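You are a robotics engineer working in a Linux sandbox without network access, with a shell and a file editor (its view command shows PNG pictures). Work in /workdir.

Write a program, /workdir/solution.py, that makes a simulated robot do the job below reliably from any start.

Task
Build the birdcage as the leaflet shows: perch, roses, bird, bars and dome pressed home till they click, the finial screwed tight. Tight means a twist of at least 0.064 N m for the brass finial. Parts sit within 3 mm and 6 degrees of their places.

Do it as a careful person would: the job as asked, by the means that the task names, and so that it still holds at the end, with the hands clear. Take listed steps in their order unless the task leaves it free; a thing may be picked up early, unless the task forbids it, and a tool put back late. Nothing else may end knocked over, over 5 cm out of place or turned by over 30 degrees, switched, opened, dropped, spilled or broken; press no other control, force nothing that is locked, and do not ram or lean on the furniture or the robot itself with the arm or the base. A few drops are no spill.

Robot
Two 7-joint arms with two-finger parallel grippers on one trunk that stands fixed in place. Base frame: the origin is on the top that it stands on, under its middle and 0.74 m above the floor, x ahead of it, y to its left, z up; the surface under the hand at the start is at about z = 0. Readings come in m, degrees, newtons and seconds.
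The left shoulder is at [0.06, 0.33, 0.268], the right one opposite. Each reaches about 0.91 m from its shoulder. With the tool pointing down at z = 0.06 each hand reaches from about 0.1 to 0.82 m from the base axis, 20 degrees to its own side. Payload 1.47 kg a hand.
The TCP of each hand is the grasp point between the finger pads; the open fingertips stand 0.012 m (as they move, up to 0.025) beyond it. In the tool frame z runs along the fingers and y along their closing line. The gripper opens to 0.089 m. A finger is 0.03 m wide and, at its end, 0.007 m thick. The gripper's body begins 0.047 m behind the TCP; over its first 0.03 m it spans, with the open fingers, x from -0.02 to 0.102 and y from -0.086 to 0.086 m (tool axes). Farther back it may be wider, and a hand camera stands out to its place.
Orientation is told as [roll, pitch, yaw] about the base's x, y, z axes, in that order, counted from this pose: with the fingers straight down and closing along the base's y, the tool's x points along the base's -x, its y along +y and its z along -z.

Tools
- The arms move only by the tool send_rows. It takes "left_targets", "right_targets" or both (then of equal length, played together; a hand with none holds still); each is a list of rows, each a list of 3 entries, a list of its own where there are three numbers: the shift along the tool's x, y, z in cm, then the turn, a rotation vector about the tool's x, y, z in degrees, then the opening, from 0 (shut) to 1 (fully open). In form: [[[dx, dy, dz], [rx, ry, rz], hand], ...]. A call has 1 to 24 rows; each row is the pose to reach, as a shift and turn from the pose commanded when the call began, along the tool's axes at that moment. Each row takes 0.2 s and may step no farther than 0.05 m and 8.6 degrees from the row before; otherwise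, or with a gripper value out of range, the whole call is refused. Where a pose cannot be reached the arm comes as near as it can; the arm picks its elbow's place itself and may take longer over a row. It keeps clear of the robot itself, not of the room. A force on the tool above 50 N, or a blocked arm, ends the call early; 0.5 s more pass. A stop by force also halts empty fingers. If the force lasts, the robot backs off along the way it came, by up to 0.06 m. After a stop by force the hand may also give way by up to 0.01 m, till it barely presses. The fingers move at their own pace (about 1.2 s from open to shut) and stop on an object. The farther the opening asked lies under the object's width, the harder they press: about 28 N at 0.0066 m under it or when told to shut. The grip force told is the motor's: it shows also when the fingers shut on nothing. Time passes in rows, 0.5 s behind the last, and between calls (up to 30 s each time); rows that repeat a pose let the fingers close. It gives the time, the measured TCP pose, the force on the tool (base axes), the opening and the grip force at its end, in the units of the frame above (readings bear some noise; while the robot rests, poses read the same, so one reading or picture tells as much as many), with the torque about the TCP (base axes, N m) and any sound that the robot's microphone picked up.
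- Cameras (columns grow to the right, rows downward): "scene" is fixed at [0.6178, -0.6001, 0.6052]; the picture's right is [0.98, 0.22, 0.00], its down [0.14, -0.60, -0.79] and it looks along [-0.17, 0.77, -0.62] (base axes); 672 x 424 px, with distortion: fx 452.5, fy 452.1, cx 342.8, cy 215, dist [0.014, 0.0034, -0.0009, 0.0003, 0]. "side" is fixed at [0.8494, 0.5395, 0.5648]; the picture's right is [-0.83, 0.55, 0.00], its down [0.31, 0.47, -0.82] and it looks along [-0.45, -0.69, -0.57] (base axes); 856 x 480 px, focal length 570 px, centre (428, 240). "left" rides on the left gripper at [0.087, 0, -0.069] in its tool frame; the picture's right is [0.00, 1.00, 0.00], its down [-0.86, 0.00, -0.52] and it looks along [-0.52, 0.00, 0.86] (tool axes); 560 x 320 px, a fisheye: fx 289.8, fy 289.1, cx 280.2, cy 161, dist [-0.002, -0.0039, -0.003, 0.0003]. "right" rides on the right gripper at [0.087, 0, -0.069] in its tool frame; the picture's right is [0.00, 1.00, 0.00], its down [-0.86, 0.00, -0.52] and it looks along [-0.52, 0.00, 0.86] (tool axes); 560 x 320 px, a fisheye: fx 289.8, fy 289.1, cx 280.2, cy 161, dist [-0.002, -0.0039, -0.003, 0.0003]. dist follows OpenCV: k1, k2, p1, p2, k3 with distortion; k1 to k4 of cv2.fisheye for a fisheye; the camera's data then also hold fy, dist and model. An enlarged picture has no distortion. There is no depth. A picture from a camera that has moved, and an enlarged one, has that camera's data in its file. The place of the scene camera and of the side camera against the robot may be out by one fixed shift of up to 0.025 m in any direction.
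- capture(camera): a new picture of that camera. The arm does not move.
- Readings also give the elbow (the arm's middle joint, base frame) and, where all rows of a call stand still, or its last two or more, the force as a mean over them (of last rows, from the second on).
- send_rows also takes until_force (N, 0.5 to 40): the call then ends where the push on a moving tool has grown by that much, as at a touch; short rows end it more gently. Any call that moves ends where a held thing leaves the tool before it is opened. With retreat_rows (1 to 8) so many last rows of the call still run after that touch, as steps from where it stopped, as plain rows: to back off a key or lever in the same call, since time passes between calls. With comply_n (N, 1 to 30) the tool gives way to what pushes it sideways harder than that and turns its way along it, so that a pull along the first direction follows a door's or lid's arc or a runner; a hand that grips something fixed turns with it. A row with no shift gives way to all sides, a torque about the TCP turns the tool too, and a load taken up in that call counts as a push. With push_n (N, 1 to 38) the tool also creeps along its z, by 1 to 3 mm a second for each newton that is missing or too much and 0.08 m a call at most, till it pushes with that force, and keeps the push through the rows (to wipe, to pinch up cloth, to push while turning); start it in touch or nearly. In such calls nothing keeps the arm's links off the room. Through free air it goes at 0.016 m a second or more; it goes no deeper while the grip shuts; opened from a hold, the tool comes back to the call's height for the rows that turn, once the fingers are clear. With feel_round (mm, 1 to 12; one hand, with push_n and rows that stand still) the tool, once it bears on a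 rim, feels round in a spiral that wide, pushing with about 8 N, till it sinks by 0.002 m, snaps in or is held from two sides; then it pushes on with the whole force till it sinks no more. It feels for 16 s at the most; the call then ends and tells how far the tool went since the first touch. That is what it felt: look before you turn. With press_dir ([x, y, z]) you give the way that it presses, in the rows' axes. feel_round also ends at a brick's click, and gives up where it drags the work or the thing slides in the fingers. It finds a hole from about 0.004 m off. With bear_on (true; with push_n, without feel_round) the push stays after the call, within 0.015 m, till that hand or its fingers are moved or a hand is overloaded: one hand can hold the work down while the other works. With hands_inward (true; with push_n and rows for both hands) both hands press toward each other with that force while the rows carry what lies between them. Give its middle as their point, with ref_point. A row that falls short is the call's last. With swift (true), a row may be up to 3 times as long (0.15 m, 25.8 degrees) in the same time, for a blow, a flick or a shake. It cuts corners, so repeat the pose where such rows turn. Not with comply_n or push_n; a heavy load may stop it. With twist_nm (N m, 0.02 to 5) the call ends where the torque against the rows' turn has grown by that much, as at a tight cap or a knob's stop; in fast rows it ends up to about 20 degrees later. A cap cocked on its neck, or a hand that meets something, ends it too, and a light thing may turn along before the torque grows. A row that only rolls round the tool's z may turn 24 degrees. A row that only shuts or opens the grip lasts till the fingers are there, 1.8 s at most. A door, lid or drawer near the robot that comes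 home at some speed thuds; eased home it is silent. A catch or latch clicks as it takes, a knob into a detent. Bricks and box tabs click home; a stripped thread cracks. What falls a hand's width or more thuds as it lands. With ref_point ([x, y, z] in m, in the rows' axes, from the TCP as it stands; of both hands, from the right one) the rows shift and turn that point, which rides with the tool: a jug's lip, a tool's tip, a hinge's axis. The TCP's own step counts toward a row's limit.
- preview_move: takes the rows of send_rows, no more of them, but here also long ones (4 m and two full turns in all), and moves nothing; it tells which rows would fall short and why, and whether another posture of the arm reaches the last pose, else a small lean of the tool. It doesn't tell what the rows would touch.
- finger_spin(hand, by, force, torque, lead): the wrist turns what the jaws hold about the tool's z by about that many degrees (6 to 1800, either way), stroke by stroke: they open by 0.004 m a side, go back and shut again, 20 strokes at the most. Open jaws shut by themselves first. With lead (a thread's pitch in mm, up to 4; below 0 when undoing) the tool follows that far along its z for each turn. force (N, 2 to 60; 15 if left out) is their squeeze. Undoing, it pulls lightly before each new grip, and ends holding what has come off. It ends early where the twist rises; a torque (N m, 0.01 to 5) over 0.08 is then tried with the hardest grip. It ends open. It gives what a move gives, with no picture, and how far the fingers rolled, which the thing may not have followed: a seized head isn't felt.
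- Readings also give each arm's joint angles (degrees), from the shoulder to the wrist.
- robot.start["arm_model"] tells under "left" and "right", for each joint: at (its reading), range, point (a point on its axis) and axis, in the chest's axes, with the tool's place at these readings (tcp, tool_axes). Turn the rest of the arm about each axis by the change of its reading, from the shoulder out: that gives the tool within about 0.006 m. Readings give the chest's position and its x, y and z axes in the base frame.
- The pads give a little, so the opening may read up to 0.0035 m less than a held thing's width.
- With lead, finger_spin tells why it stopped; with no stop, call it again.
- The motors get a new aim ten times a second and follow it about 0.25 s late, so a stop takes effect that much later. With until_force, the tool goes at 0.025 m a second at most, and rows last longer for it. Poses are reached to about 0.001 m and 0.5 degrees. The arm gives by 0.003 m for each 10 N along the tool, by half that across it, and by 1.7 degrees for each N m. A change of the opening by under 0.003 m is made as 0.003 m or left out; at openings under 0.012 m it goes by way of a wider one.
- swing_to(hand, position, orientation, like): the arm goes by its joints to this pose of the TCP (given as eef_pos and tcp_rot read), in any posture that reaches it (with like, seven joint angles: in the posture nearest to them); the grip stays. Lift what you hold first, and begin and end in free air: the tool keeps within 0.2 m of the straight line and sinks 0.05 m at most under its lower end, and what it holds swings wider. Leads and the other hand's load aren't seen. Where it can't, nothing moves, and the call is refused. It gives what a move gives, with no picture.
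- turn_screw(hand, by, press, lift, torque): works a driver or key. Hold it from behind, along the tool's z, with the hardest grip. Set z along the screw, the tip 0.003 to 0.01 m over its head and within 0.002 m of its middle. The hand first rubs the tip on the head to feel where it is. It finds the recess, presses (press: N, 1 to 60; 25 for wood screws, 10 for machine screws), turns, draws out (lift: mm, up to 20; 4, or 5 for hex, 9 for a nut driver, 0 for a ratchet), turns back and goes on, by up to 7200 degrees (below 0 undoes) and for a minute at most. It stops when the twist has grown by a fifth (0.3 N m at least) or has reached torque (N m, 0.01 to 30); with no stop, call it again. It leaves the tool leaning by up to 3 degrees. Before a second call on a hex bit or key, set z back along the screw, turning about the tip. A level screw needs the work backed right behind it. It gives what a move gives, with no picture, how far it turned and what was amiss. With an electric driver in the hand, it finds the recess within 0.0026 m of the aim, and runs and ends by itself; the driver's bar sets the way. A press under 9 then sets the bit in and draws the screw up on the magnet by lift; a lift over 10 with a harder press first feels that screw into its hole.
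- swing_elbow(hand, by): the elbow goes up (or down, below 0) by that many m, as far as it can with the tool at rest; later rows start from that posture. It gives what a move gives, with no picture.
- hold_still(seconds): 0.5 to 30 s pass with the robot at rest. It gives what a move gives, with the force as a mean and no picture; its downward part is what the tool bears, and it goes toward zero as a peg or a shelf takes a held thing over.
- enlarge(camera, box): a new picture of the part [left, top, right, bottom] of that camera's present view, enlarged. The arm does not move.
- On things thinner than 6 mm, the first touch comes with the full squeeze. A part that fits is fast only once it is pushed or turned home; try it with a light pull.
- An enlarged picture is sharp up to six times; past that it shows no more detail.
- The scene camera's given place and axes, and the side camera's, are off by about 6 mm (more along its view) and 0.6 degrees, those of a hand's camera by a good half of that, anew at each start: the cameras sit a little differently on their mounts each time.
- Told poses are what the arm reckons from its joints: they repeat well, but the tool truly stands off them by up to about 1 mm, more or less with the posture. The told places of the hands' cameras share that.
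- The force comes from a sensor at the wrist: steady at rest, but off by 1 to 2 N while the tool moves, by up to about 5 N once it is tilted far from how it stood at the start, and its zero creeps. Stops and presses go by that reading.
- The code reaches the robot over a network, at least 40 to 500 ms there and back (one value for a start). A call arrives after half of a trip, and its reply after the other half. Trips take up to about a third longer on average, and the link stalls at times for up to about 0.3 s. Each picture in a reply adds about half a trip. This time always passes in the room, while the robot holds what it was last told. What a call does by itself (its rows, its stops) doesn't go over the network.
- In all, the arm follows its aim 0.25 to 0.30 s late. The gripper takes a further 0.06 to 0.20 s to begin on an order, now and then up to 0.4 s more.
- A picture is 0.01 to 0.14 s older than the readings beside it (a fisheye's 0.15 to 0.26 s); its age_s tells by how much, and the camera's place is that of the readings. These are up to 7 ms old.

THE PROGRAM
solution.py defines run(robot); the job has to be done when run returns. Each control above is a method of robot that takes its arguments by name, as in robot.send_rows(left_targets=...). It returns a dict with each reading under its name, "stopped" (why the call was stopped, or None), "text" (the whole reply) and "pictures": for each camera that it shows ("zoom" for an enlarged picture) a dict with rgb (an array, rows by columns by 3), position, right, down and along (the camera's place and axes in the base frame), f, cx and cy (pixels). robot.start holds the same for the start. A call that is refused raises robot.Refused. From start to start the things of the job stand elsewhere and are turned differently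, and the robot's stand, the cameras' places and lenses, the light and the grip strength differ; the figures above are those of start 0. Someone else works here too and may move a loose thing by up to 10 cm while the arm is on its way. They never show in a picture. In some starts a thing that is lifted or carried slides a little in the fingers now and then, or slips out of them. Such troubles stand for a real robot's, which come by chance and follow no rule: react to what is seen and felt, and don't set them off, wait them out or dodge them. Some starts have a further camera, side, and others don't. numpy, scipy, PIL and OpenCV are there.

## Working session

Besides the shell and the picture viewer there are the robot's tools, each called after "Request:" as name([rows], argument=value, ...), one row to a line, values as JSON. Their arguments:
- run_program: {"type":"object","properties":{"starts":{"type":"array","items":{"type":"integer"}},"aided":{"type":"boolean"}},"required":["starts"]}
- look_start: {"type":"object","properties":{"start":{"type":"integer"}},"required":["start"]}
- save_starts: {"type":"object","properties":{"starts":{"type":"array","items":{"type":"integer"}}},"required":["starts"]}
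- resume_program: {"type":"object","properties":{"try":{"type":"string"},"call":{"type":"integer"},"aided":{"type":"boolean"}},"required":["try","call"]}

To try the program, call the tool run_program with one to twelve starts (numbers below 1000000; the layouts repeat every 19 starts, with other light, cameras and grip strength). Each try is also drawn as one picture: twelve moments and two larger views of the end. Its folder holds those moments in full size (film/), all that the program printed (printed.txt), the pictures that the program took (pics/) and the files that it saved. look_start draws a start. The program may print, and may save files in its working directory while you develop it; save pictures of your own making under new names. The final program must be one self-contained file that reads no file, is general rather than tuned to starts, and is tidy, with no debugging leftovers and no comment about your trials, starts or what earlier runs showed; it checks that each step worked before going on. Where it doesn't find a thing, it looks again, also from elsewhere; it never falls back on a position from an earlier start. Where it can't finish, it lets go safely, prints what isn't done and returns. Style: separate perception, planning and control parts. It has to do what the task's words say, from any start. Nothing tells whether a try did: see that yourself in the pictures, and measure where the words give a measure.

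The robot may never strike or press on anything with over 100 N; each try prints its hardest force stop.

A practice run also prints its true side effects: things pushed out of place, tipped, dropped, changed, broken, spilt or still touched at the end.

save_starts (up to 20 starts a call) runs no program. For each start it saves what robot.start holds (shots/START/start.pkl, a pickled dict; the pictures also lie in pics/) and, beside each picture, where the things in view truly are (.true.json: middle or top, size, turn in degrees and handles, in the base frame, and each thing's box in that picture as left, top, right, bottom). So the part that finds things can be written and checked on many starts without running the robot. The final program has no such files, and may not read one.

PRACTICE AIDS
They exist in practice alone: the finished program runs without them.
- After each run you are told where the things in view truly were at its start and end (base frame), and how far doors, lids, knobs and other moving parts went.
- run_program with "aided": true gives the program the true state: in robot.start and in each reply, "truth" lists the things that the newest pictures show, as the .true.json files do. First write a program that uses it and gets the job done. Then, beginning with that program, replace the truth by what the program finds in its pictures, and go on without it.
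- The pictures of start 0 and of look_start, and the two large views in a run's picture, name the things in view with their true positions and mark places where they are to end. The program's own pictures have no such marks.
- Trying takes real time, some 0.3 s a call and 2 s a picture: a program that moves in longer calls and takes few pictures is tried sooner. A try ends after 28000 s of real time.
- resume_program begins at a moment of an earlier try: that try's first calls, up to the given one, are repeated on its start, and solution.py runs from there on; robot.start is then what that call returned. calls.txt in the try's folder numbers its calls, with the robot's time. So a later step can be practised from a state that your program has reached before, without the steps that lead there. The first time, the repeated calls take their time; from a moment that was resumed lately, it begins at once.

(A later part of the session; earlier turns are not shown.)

```bash
cd /workdir; ls; wc -l src/*; cat build.py; cat src/a_geometry.py src/b_shapes.py
```

```text
B
L
build.py
dev
dump.py
grid.py
pics
runs
shots
solution.py
src
src_030
start0
v
x
   104 src/a_geometry.py
   182 src/b_shapes.py
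   281 src/c_vision.py
   469 src/d_finding.py
   495 src/e_planning.py
   241 src/f_control.py
   391 src/g_job.py
  2163 total
"""build.py final | dev [stop=N] [resume=path] [exp=file]"""
import sys,glob,ast,base64
src=''.join(open(f).read() for f in sorted(glob.glob('/workdir/src/*.py')))
opt=dict(a.split('=') for a in sys.argv[2:])
if sys.argv[1]=='final':
    drop=set()
    for n in ast.walk(ast.parse(src)):
        if isinstance(n,ast.Expr) and isinstance(n.value,ast.Call) and getattr(n.value.func,'id','')=='note': drop|=set(range(n.lineno,n.end_lineno+1))
    src=''.join(l for i,l in enumerate(src.splitlines(True),1) if i not in drop)
else:
    res=base64.b64encode(open(opt['resume'],'rb').read()).decode() if 'resume' in opt else None
    src+=f"\n\nSTOP_AT={opt.get('stop',99)}\nRESUME={res!r}\n"+open('/workdir/dev/wrap.py').read()
    if 'exp' in opt: src+='\n'+open(opt['exp']).read()
compile(src,'solution.py','exec')
open('/workdir/solution.py','w').write(src)
print(len(src.splitlines()),'lines')
"""Builds the birdcage: perch, roses, bird, bars, ring, dome and finial, in the leaflet's order.

The file has six parts: geometry, the shapes of the parts, perception, planning, control and the job.
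Lengths are in metres and angles in degrees, except in the shapes, which are given in millimetres.
"""
import contextlib
import copy
import functools
import heapq
import itertools
from dataclasses import dataclass, replace

import cv2
import numpy as np
from scipy.spatial import cKDTree
from scipy.spatial.transform import Rotation
from scipy.stats import theilslopes

# ======================================================================================================
# Geometry: a pose is a 4 x 4 matrix
# ======================================================================================================

MM = 0.001
X, Y, Z = np.eye(3)
ORIGIN = np.zeros(3)
FINGERS_DOWN = np.diag([-1.0, 1.0, -1.0])


def unit(vector):
    vector = np.asarray(vector, float)
    return vector / np.linalg.norm(vector)


def turn(axis, angle):
    return cv2.Rodrigues(unit(axis) * np.radians(angle))[0]


def turn_vector(rotation):
    return Rotation.from_matrix(rotation).as_rotvec()


def heading(angle):
    return turn(Z, angle)[:, 0]


def bearing(vector):
    return np.degrees(np.arctan2(vector[1], vector[0]))


def angle_between(a, b):
    return np.degrees(np.arccos(np.clip(unit(a) @ unit(b), -1, 1)))


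def axes(z, x):
    """The rotation with this z axis whose x axis lies nearest to x."""
    z = unit(z)
    x = unit(x - z * (z @ x))
    return np.column_stack([x, np.cross(z, x), z])


def pose(rotation=np.eye(3), position=ORIGIN):
    result = np.eye(4)
    result[:3, :3], result[:3, 3] = rotation, position
    return result


def inverse(frame):
    return pose(frame[:3, :3].T, -frame[:3, :3].T @ frame[:3, 3])


def carry(frame, points):
    return np.asarray(points) @ frame[:3, :3].T + frame[:3, 3]


def shifted(frame, shift):
    return pose(frame[:3, :3], frame[:3, 3] + shift)


def twisted(frame, twist, pivot):
    """The frame shifted by twist[:3] and turned about the pivot by the rotation vector twist[3:]."""
    rotation = cv2.Rodrigues(np.asarray(twist[3:], float))[0]
    return pose(rotation, pivot - rotation @ pivot + twist[:3]) @ frame


def twist_to(start, end):
    """The shift and the rotation vector, about the start's origin, that lead from one pose to another."""
    return np.r_[end[:3, 3] - start[:3, 3], turn_vector(end[:3, :3] @ start[:3, :3].T)]


def turned_from(start, end):
    """How far one pose is turned against another, clockwise as seen from above: from -45 to 315 degrees."""
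    return (bearing(start[:3, 0]) - bearing(end[:3, 0]) + 45) % 360 - 45


def between(start, end, share):
    return twisted(start, twist_to(start, end) * share, start[:3, 3])


def fingers_down(position, yaw):
    return pose(turn(Z, yaw) @ FINGERS_DOWN, position)


def backed(tool, distance):
    return shifted(tool, -distance * tool[:3, 2])


# ======================================================================================================
# Shapes: unions of convex solids, each given by points on its surface. A part's origin is the middle of
# the face with which it bears on its seat, and its z axis points up when it is fitted.
# ======================================================================================================

class Shape:
    """solids make the outline; each of the rings is a centre and the radii of level circles that show there."""

    def __init__(self, solids, rings=(), known_by_rings=False):
        self.solids = [np.asarray(solid) * MM for solid in solids]
        self.rings = [(np.array(centre) * MM, np.array(radii) * MM) for centre, *radii in rings]
        self.known_by_rings = known_by_rings
        points = np.vstack(self.solids)
        self.middle = (points.min(0) + points.max(0)) / 2
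        self.radius = np.linalg.norm(points - self.middle, axis=1).max()
        self.cloud = thinned(points, 2 * MM)
        self.outlined = lambda points: True

    def partly(self, outlined):
        """This shape, outlined only at the points that pass a test."""
        part = copy.copy(self)
        part.outlined = outlined
        return part


def thinned(points, spacing):
    return points[np.unique(np.round(points / spacing), axis=0, return_index=True)[1]]


def circle(radius, height, count=48):
    angles = np.linspace(0, 2 * np.pi, count, endpoint=False)
    return np.column_stack([radius * np.cos(angles), radius * np.sin(angles), np.full(count, height)])


def lathe(*profile, count=48):
    """A convex solid of revolution through these (height, radius) pairs."""
    heights, radii = np.array(profile, float).T
    levels = np.union1d(heights, np.arange(heights[0], heights[-1], 4))
    return np.vstack([circle(np.interp(z, heights, radii), z, count) for z in levels])


def ellipsoid(centre, radii, pitch=0, count=500):
    heights = np.linspace(-1, 1, count)
    angles = np.arange(count) * np.pi * (3 - np.sqrt(5))
    widths = np.sqrt(1 - heights ** 2)
    ball = np.column_stack([widths * np.cos(angles), widths * np.sin(angles), heights])
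    return (ball * radii) @ turn(Y, pitch).T + centre


def rod(start, end, radius, end_radius=None):
    along = np.subtract(end, start)
    profile = (0, radius), (np.linalg.norm(along), radius if end_radius is None else end_radius)
    return carry(pose(axes(along, Y), start), lathe(*profile, count=16))


def block(low, high, spacing):
    """Points on the faces of a box."""
    ticks = [np.linspace(a, b, int(abs(b - a) / spacing) + 2) for a, b in zip(low, high)]
    points = np.stack(np.meshgrid(*ticks), axis=-1).reshape(-1, 3)
    return points[np.any((points == low) | (points == high), axis=1)]


def annulus(inner, outer, bottom, top, pieces=24):
    edges = [circle(radius, z, 4 * pieces) for radius in (inner, outer) for z in (bottom, top)]
    return [np.vstack([np.roll(edge, -4 * piece, 0)[:5] for edge in edges]) for piece in range(pieces)]


def spun(points, angles):
    return [np.asarray(points) @ turn(Z, angle).T for angle in angles]


# The plinth's x axis points to the side on which the roses stand.
BAR_ANGLES = 22.5 + 45 * np.arange(8)
BAR_HOLES = spun([52, 0, 0], BAR_ANGLES)
ROSE_HOLES = [np.array([19.9, side * 21, 0]) for side in (-1, 1)]

PLINTH_BODY = [np.vstack([lathe((-17, 63), (-4, 63), (0, 60.5), count=96)] + [circle(r, 0) for r in range(5, 60, 5)])]
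PLINTH_HOLES = ([(ORIGIN, 4.15, 5.55)] + [(hole, 2.2, 3.65) for hole in ROSE_HOLES]
                + [(hole, 3.1, 4.55) for hole in BAR_HOLES])
PLINTH = Shape(PLINTH_BODY)
PERCH = Shape([lathe((-10, 2.9), (-8.9, 3.95), (0, 3.95)), lathe((0, 9), (2.8, 9), (6.5, 5)),
               lathe((6.5, 5), (16.4, 6.75), (29.5, 5)), lathe((29.5, 5), (33.5, 7), (40, 7), (41, 6.1))])
ROSE = Shape([lathe((-9, 1.1), (-7.9, 1.9), (0, 1.9)), lathe((0, 4.8), (1, 5)),
              lathe((1.5, 14), (3, 15.3), (8, 13), (13, 5))])
BIRD = Shape([lathe((-9, 1.1), (-7.9, 1.9), (0, 1.9)), lathe((0, 5), (3, 5)),
              ellipsoid((0, 0, 12.2), (17.4, 10.8, 11)), ellipsoid((-12.3, 0, 24.2), (7.45, 7.45, 7.45)),
              rod((-18, 0, 24.2), (-24.7, 0, 24.2), 2, 0.2), ellipsoid((20, 0, 20), (11.9, 5.9, 2.2), -32)]
             + [ellipsoid((3.4, side * 8.3, 14.5), (11.5, 3, 5.2), -14) for side in (-1, 1)])
BAR = Shape([lathe((-10, 2), (-9, 2.95), (0, 2.95)), lathe((0, 5), (3.7, 5), (6.5, 3.2)), lathe((6.5, 3), (88, 3)),
             lathe((88, 3), (93, 6), (99.3, 6), (100, 5.3)), lathe((100, 2.95), (107, 2.95), (110, 1.5))])
RING = Shape(annulus(43, 61, 0, 9), [((0, 0, 9), 43.3), ((0, 0, 9), 60.5)]
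             + [(hole + (0, 0, 9), 3.4) for hole in BAR_HOLES], True)
RIB = [(45 * np.cos(angle), 0, 3.3 + 45 * np.sin(angle)) for angle in np.radians(np.linspace(0, 78, 7))]
DOME = Shape(annulus(40, 42.8, -7, 0) + annulus(40, 48, 0, 3.2)
             + [piece for ends in zip(RIB, RIB[1:]) for piece in spun(rod(*ends, 1.6), BAR_ANGLES)]
             + [lathe((45, 11), (61, 11), (62, 10)), lathe((62, 3), (70, 3), (71, 2.2))],
             [((0, 0, 3.2), 40), ((0, 0, 62), 10), ((0, 0, 71), 2.2)])
FINIAL = Shape([lathe((0, 9.3), (3, 12), (12, 12), (22, 3)), lathe((22, 3), (27, 1))])
STAND = Shape([lathe((-14, 9), (0, 6.5))], [(ORIGIN, 6.5)])


@dataclass(frozen=True, eq=False)
class Kind:
    name: str
    shape: Shape
    colour: str
    count: int
    period: int          # the turn about its z axis after which it looks the same; 0 for a round thing
    rests: tuple         # the ways it may rest: (what is up in its own frame, mm above the surface)
    peg: float = 0.0     # how far it reaches into its seat
    entry: float = 4.5 * MM      # the depth from which on it is surely in the seat and not on its rim
    force: float = 30.0          # the most newtons with which it is pressed home

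    def alike(self, place, step=15):
        """All the poses that can't be told from this one."""
        if not self.period:
            place = pose(axes(place[:3, 2], Z + X / 20), place[:3, 3])
        return [place @ pose(turn(Z, angle)) for angle in range(0, 360, self.period or step)]


plinth = Kind('plinth', PLINTH, 'mint', 1, 0, ((Z, 0),))
ring = Kind('ring', RING, 'mint', 1, 45, ((Z, 8), (Z, 0)), 10 * MM, force=8)
dome = Kind('dome', DOME, 'white', 1, 45, ((Z, 0), ((0.78, 0, -0.63), 0)), 7 * MM, 3.2 * MM)
bird = Kind('bird', BIRD, 'blue', 1, 360,
            ((Z, 5), *(((-0.07, side * 0.94, tilt), 0) for side in (-1, 1) for tilt in (-0.35, 0.35))), 9 * MM)
rose = Kind('rose', ROSE, 'mauve green', 2, 0,
            ((Z, 0), (Z, 5), ((0.65, 0, 0.76), 0), ((0.53, 0, -0.85), 0), (-Z, 0)), 9 * MM, 3.5 * MM, 14)
finial = Kind('finial', FINIAL, 'brass', 1, 0, ((Z, 0), (X, 0), ((0.79, 0, -0.61), 0)), 9 * MM, 2 * MM)
perch = Kind('perch', PERCH, 'wood', 1, 0, (((1, 0, -0.055), 0),), 10 * MM)
bar = Kind('bar', BAR, 'white', 8, 0, ((X, 0),), 10 * MM)
stand = Kind('stand', STAND, 'wood', 24, 0, ((Z, 0),))

# What each part is fitted to, in the plinth's frame.
HOLES = Shape(PLINTH_BODY, PLINTH_HOLES, True)
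HOSTS = {perch: HOLES, rose: HOLES, bird: HOLES, bar: HOLES,
         ring: Shape([solid / MM + hole for hole in BAR_HOLES for solid in BAR.solids[2:]]),
         dome: Shape(annulus(43, 61, 100, 109), [(hole + (0, 0, 109), 3.4) for hole in BAR_HOLES], True),
         finial: Shape([solid / MM + (0, 0, 109) for solid in DOME.solids], [((0, 0, 171), 10), ((0, 0, 180), 2.2)])}

BOARD_HEIGHT, PLINTH_TOP = 11 * MM, 28 * MM
LEAFLET_HEIGHT, LEAFLET_SLOPE = 0.27, 1.45
FULL_OPENING = 0.0888


@dataclass(eq=False)
class Thing:
    kind: Kind
    place: np.ndarray
    score: float = 0.0

    @property
    def middle(self):
        return carry(self.place, self.kind.shape.middle)

    @property
    def cloud(self):
        return carry(self.place, self.kind.shape.cloud)


def fingertips(opening):
    """How far the fingertips stand beyond the tool's centre point; the fingers swing on 55 mm links."""
    return np.sqrt(0.055 ** 2 - (opening / 2 - 0.0089) ** 2) - 0.03


@functools.lru_cache(maxsize=None)
def gripper_boxes(opening):
    """The lowest and highest corners of boxes, in the tool's frame, that together hold the gripper."""
    tip, pad = fingertips(opening) / MM, opening / 2 / MM
    knuckle, knuckle_height = (np.interp(opening, (0, 0.03, FULL_OPENING), at) for at in ((55, 69, 89), (-25, -34, -54)))
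    side = [((-16, pad, tip - 42), (16, pad + 6.5, tip)), ((-10, pad, tip - 50), (10, pad + 13.5, tip - 9)),
            ((-16, pad, -80), (16, pad + 30, tip - 42)), ((-17, pad, -95), (17, knuckle, knuckle_height))]
    other_side = [((low[0], -high[1], low[2]), (high[0], -low[1], high[2])) for low, high in side]
    body = [((-24, -54, -80), (32, 54, -45)), ((-41, -54, -190), (41, 54, -80)), ((-59, -19, -123), (-30, 19, -79)),
            ((30, -16, -130), (80, 16, -85)), ((74, -16, -105), (112, 16, -64))]
    return np.array(side + other_side + body) * MM


@functools.lru_cache(maxsize=None)
def gripper_solids(opening):
    return [block(low, high, 6 * MM) for low, high in gripper_boxes(opening)]
```

```bash
cd /workdir; cat src/c_vision.py
```

```text
# ======================================================================================================
# Perception, part 1: pictures, and fitting the outline of a shape to the edges in them
# ======================================================================================================

DIRECTIONS = 12       # edge directions told apart when searching
CLEAR_EDGE = 2.0      # change of colour per pixel from which on an edge counts in full
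COLOURS = (           # log(red / green) and log(blue / green), less those of the pink board
    ('pink', 0, 0), ('pink', 0.09, -0.01), ('mint', -0.35, -0.08), ('mint', -0.33, -0.03), ('white', -0.22, -0.05),
    ('white', -0.13, -0.09), ('white', -0.275, -0.02), ('blue', -0.44, 0.09), ('mauve', -0.07, 0.22), ('mauve', 0.1, 0.14),
    ('mauve', 0.1, 0.35), ('green', -0.33, -0.52), ('wood', -0.07, -0.28), ('wood', 0.04, -0.38), ('brass', 0, -0.8))
PALE = 'white', 'mint'     # what an overexposed pixel may be


def hues(rgb):
    logs = np.log(cv2.GaussianBlur(rgb.astype(np.float32), (0, 0), 0.8) + 4)
    return logs[..., ::2] - logs[..., 1:2]


def board_hue(rgb, expected=None):
    """The hue of the pink board in a picture, which stands for the cast of the camera and the light.

    With none expected, the board has to fill a good part of the picture.
    """
    seen = hues(rgb)[::3, ::3].reshape(-1, 2)
    if expected is None:
        expected = np.median(seen[seen.sum(1) > np.percentile(seen.sum(1), 70)], axis=0)
    pinkish = np.all(np.abs(seen - expected - (0.03, -0.02)) < (0.17, 0.14), axis=1)
    return np.median(seen[pinkish], axis=0) if pinkish.mean() > 0.08 else expected


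class Picture:
    """The colours and the edges of one picture, and the lens that took it."""

    def __init__(self, data, cast):
        lab = cv2.cvtColor(data['rgb'].astype(np.float32) / 255, cv2.COLOR_RGB2Lab)
        self.size = np.array(lab.shape[1::-1])
        self.focal = np.array([data['f'], data.get('fy', data['f'])])
        self.centre = np.array([data['cx'], data['cy']])
        self.fisheye = np.array(data['dist']) if data.get('model') == 'fisheye' else None
        self.smooth = cv2.GaussianBlur(lab * np.float32([1, 2, 2]), (0, 0), 0.9)
        red, blue = np.moveaxis(hues(data['rgb']) - np.float32(cast), 2, 0)
        self._colours = np.uint8(np.argmin([(red - colour[1]) ** 2 + (blue - colour[2]) ** 2 for colour in COLOURS], axis=0))
        self._overexposed = (data['rgb'][..., 1] > 248) & (self._colours != [colour[0] for colour in COLOURS].index('blue'))
        self._edges = {}

    def coloured(self, names):
        return np.array([colour[0] in names.split() for colour in COLOURS])[self._colours] | self._overexposed & (names in PALE)

    def bent(self, angle):
        return angle * np.polyval(np.r_[self.fisheye[::-1], 1], angle ** 2)

    def project(self, points):
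        if self.fisheye is None:
            flat = points[:, :2] / np.maximum(points[:, 2:], MM)
        else:
            across = np.maximum(np.hypot(points[:, 0], points[:, 1]), 1e-9)
            flat = points[:, :2] * (self.bent(np.minimum(np.arctan2(across, points[:, 2]), 1.4)) / across)[:, None]
        return flat * self.focal + self.centre

    def rays(self, pixels):
        flat = (pixels - self.centre) / self.focal
        if self.fisheye is not None:
            angle = seen = np.maximum(np.linalg.norm(flat, axis=1), 1e-9)
            for _ in range(4):
                angle = angle + seen - self.bent(angle)
            flat = flat * (np.tan(angle) / seen)[:, None]
        return np.column_stack([flat, np.ones(len(flat))])

    def contains(self, pixels, margin=2):
        return np.all((pixels >= margin) & (pixels < self.size - margin - 1), axis=-1)

    def edges(self, cell):
        """For each direction, how clear (0 to 255) an edge across it lies in each cell of so many pixels."""
        if cell not in self._edges:
            dx, dy = (cv2.Sobel(self.smooth, -1, *order, scale=1 / 8) for order in ((1, 0), (0, 1)))
            xx, xy, yy = (cv2.blur((a * b).sum(2), (3, 3)) for a, b in ((dx, dx), (dx, dy), (dy, dy)))
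            strength = np.sqrt(np.abs(xx + yy)) + 1e-6
            cosine, sine = (xx - yy) / strength ** 2, 2 * xy / strength ** 2
            maps = []
            for angle in np.arange(DIRECTIONS) * 2 * np.pi / DIRECTIONS:
                agrees = np.clip(3 * (cosine * np.float32(np.cos(angle)) + sine * np.float32(np.sin(angle))) - 1.6, 0, 1)
                clear = agrees * strength ** 2 / (strength ** 2 + CLEAR_EDGE ** 2)
                maps.append(np.uint8(255 * cv2.blur(clear, (cell | 1, cell | 1))[::cell, ::cell] + 0.5))
            self._edges[cell] = np.array(maps)
        return self._edges[cell]


@dataclass
class View:
    """A picture, the pose of its camera, and a mask of what stands in front of the things looked for."""
    picture: Picture
    camera: np.ndarray
    hidden: np.ndarray

    def project(self, points):
        return self.picture.project(carry(inverse(self.camera), np.atleast_2d(points)))

    def pixel_size(self, point):
        return np.linalg.norm(point - self.camera[:3, 3]) / self.picture.focal[0]

    def shows(self, pixels):
        return self.picture.contains(pixels) & (looked_up(self.hidden, pixels) == 0)

    def ray(self, pixel):
        return unit(self.camera[:3, :3] @ self.picture.rays(pixel[None])[0])

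    def relative_to(self, frame):
        return replace(self, camera=inverse(frame) @ self.camera)

    def silhouette(self, solids, place, depth=np.inf):
        mask = np.zeros(self.hidden.shape, np.uint8)
        for solid in solids:
            local = carry(inverse(self.camera) @ place, solid)
            local = local[(local[:, 2] > 5 * MM) & (np.linalg.norm(local, axis=1) < depth)]
            if len(local) > 2:
                hull = cv2.convexHull(np.clip(self.picture.project(local), -9000, 9000).astype(np.float32))
                cv2.fillConvexPoly(mask, np.round(hull * 16).astype(np.int32), 1, shift=4)
        return mask

    def behind(self, solids, place, margin=1.5 * MM, depth=np.inf):
        """This view, with these solids, as far as they are nearer than depth, added to what hides."""
        width = 2 * int(margin / self.pixel_size(place[:3, 3]) + 1.5) + 1
        return replace(self, hidden=self.hidden | cv2.dilate(self.silhouette(solids, place, depth), np.ones((width, width))))


def looked_up(image, pixels):
    columns, rows = np.moveaxis(np.clip(np.round(pixels).astype(int), 0, np.array(image.shape[1::-1]) - 1), -1, 0)
    return image[rows, columns]


def sampled(image, pixels):
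    return cv2.remap(image, pixels.astype(np.float32), None, cv2.INTER_LINEAR, borderMode=cv2.BORDER_REPLICATE)


def along_polygon(points, pixels, spacing):
    """Evenly spaced places on a closed polygon: their points in space, their pixels and their normals."""
    sides = np.roll(pixels, -1, 0) - pixels
    lengths = np.linalg.norm(sides, axis=1) + 1e-9
    ends = np.cumsum(lengths)
    places = np.arange(spacing / 2, ends[-1], spacing)
    side = np.searchsorted(ends, places)
    share = (1 - (ends[side] - places) / lengths[side])[:, None]
    return (points[side] + share * (np.roll(points, -1, 0) - points)[side], pixels[side] + share * sides[side],
            sides[side, ::-1] * (1, -1) / lengths[side, None])


def border(solids, local, view, spacing):
    """The curve round the silhouette of solids that have this pose in the camera's frame."""
    covered, borders = np.zeros(view.hidden.shape, np.uint8), []
    for solid in solids:
        pixels = np.clip(view.picture.project(carry(local, solid)), -2000, 2000)
        hull = cv2.convexHull(pixels.astype(np.float32), returnPoints=False)[:, 0]
        cv2.fillConvexPoly(covered, np.round(pixels[hull] * 16).astype(np.int32), 1, shift=4)
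        borders.append(along_polygon(solid[hull], pixels[hull], spacing))
    return chosen(joined(borders), lambda _, pixels, normals: looked_up(covered, pixels + 2 * normals) == 0)


def outline(shape, place, view):
    """The visible curves of a shape, each as points in its own frame, their pixels and their normals."""
    local = inverse(view.camera) @ place
    spacing = max(2.0, 0.5 * MM / view.pixel_size(carry(place, shape.middle)))
    curves = []
    for centre, radii in shape.rings:
        if inverse(local)[2, 3] > centre[2]:
            circles = [circle(radius, 0, 48 if radius < 20 * MM else 128) + centre for radius in radii]
            curves.append(joined([along_polygon(points, view.picture.project(carry(local, points)), spacing)
                                  for points in circles]))
    if not (curves and shape.known_by_rings):
        curves.append(border(shape.solids, local, view, spacing))
    return [chosen(curve, lambda points, pixels, _: view.shows(pixels) & shape.outlined(points)) for curve in curves]


def joined(curves):
    return tuple(map(np.vstack, zip(*curves)))


def chosen(curve, test):
    keep = test(*curve)
    return tuple(column[keep] for column in curve)


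def best_shift(view, pixels, normals, reach, pixel_size):
    """The shift in the picture, up to reach, that lays most of an outline on edges, and how much it lays."""
    cell = int(np.clip(0.6 * MM / pixel_size, 1, 4))
    maps = view.picture.edges(cell)
    every = max(1, len(pixels) // 200)
    steps = np.arange(-int(reach / pixel_size / cell + 1), int(reach / pixel_size / cell + 1) + 1)
    direction = np.round(np.arctan2(normals[::every, 1], normals[::every, 0]) / np.pi * DIRECTIONS).astype(int)
    cells = np.round(pixels[::every] / cell).astype(int)
    columns = np.clip(cells[:, 0, None, None] + steps[None, None, :], 0, maps.shape[2] - 1)
    rows = np.clip(cells[:, 1, None, None] + steps[None, :, None], 0, maps.shape[1] - 1)
    scores = maps[direction[:, None, None] % DIRECTIONS, rows, columns].mean(0) / 255
    row, column = np.unravel_index(np.argmax(scores), scores.shape)
    return steps[[column, row]] * cell, scores[row, column]


def nearest_edges(view, pixels, normals, reach):
    """How far along each normal the clearest near edge lies (pixels), and how clear it is (0 to 1)."""
    steps = np.arange(-int(2 * reach) - 3, int(2 * reach) + 4) / 2
    across = pixels[:, None] + steps[:, None] * normals[:, None]
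    sideways = (normals[:, ::-1] * (1, -1))[:, None]
    left, middle, right = (sampled(view.picture.smooth, across + side * sideways) for side in (-1.5, 0, 1.5))
    profile = (left + middle + right) / 3
    change = np.linalg.norm(profile[:, 2:] - profile[:, :-2], axis=2)
    askew = np.linalg.norm(left - right, axis=2)[:, 1:-1] / 3
    inner = change[:, 1:-1]
    peaks = (inner >= change[:, :-2]) & (inner > change[:, 2:])
    worth = np.maximum(inner - askew[:, 1:-1], 0) * peaks
    best = np.argmax(np.sqrt(worth) * np.exp(-0.5 * (steps[2:-2] / reach) ** 2), axis=1)
    index = np.arange(len(best))
    before, peak, after = (change[index, best + step] for step in range(3))
    offset = steps[2:-2][best] + np.clip(0.25 * (after - before) / np.maximum(2 * peak - before - after, 1e-6), -0.5, 0.5)
    worth = worth[index, best]
    return offset, worth ** 2 / (worth ** 2 + CLEAR_EDGE ** 2)


def spread(shift, tilt):
    """How far a pose may be off: shifts in mm and turns in degrees, each one number or one per axis."""
    return np.r_[np.broadcast_to(shift, 3) * MM, np.radians(np.broadcast_to(tilt, 3))]


FIXED = spread(1e-3, 1e-3)


@dataclass
class Fit:
    place: np.ndarray
    score: float                  # the share of the visible outline that lies on edges
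    camera_error: np.ndarray      # a correction that all the cameras share, in their own axes


def fit(shape, guess, views, leeway, reach=4 * MM, pivot=None, camera_leeway=FIXED):
    """The pose near the guess at which the shape's outline lies best on the edges of all the views."""
    pivot = carry(guess, shape.middle) if pivot is None else pivot
    scale = np.r_[leeway, camera_leeway]
    free = np.flatnonzero(scale > np.r_[FIXED, FIXED])
    state = np.zeros(12)

    def placed(state):
        values = state * scale
        return twisted(guess, values[:6], pivot), twisted(np.eye(4), values[6:], ORIGIN)

    def misses(state, matches):
        place, error = placed(state)
        return np.concatenate([
            ((view.picture.project(carry(inverse(view.camera @ error) @ place, points)) - pixels) * normals).sum(1) / noise
            for view, points, pixels, normals, _, noise in matches])

    def matched(stage):
        place, error = placed(state)
        for view in views:
            seen, size = replace(view, camera=view.camera @ error), view.pixel_size(pivot)
            curves = outline(shape, place, seen)
            for points, pixels, normals in curves if stage == 'by curve' else [joined(curves)]:
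                if len(points) < 10:
                    continue
                if stage in ('as a whole', 'by curve'):
                    shift, _ = best_shift(seen, pixels, normals, reach if stage == 'as a whole' else 2.5 * MM, size)
                    yield view, points, pixels + shift, normals, np.ones(len(points)), max(MM / size, 2)
                else:
                    width = max(stage / size, 1.5)
                    offsets, clear = nearest_edges(seen, pixels, normals, width)
                    yield view, points, pixels + offsets[:, None] * normals, normals, clear, width / 2

    for stage in ['as a whole', 'by curve' if shape.known_by_rings else 1.5 * MM, MM, 0.7 * MM, 0.5 * MM, 0.35 * MM]:
        matches = list(matched(stage))
        if not matches:
            return Fit(guess, 0.0, np.eye(4))
        clear = np.concatenate([match[4] for match in matches])
        for step in range(3):
            miss = misses(state, matches)
            if step == 0:
                slopes = np.column_stack([misses(state + 1e-3 * np.eye(12)[i], matches) - miss for i in free]) / 1e-3
            weights = 0.2 * clear / (1 if step == 0 and isinstance(stage, str) else 1 + miss ** 2) ** 2
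            state[free] -= np.linalg.solve(slopes.T @ (slopes * weights[:, None]) + np.eye(len(free)),
                                           slopes.T @ (weights * miss) + state[free])
    on_edges = clear * (np.abs(misses(state, matches)) < 2)
    place, error = placed(state)
    return Fit(place, on_edges.mean(), error)
```

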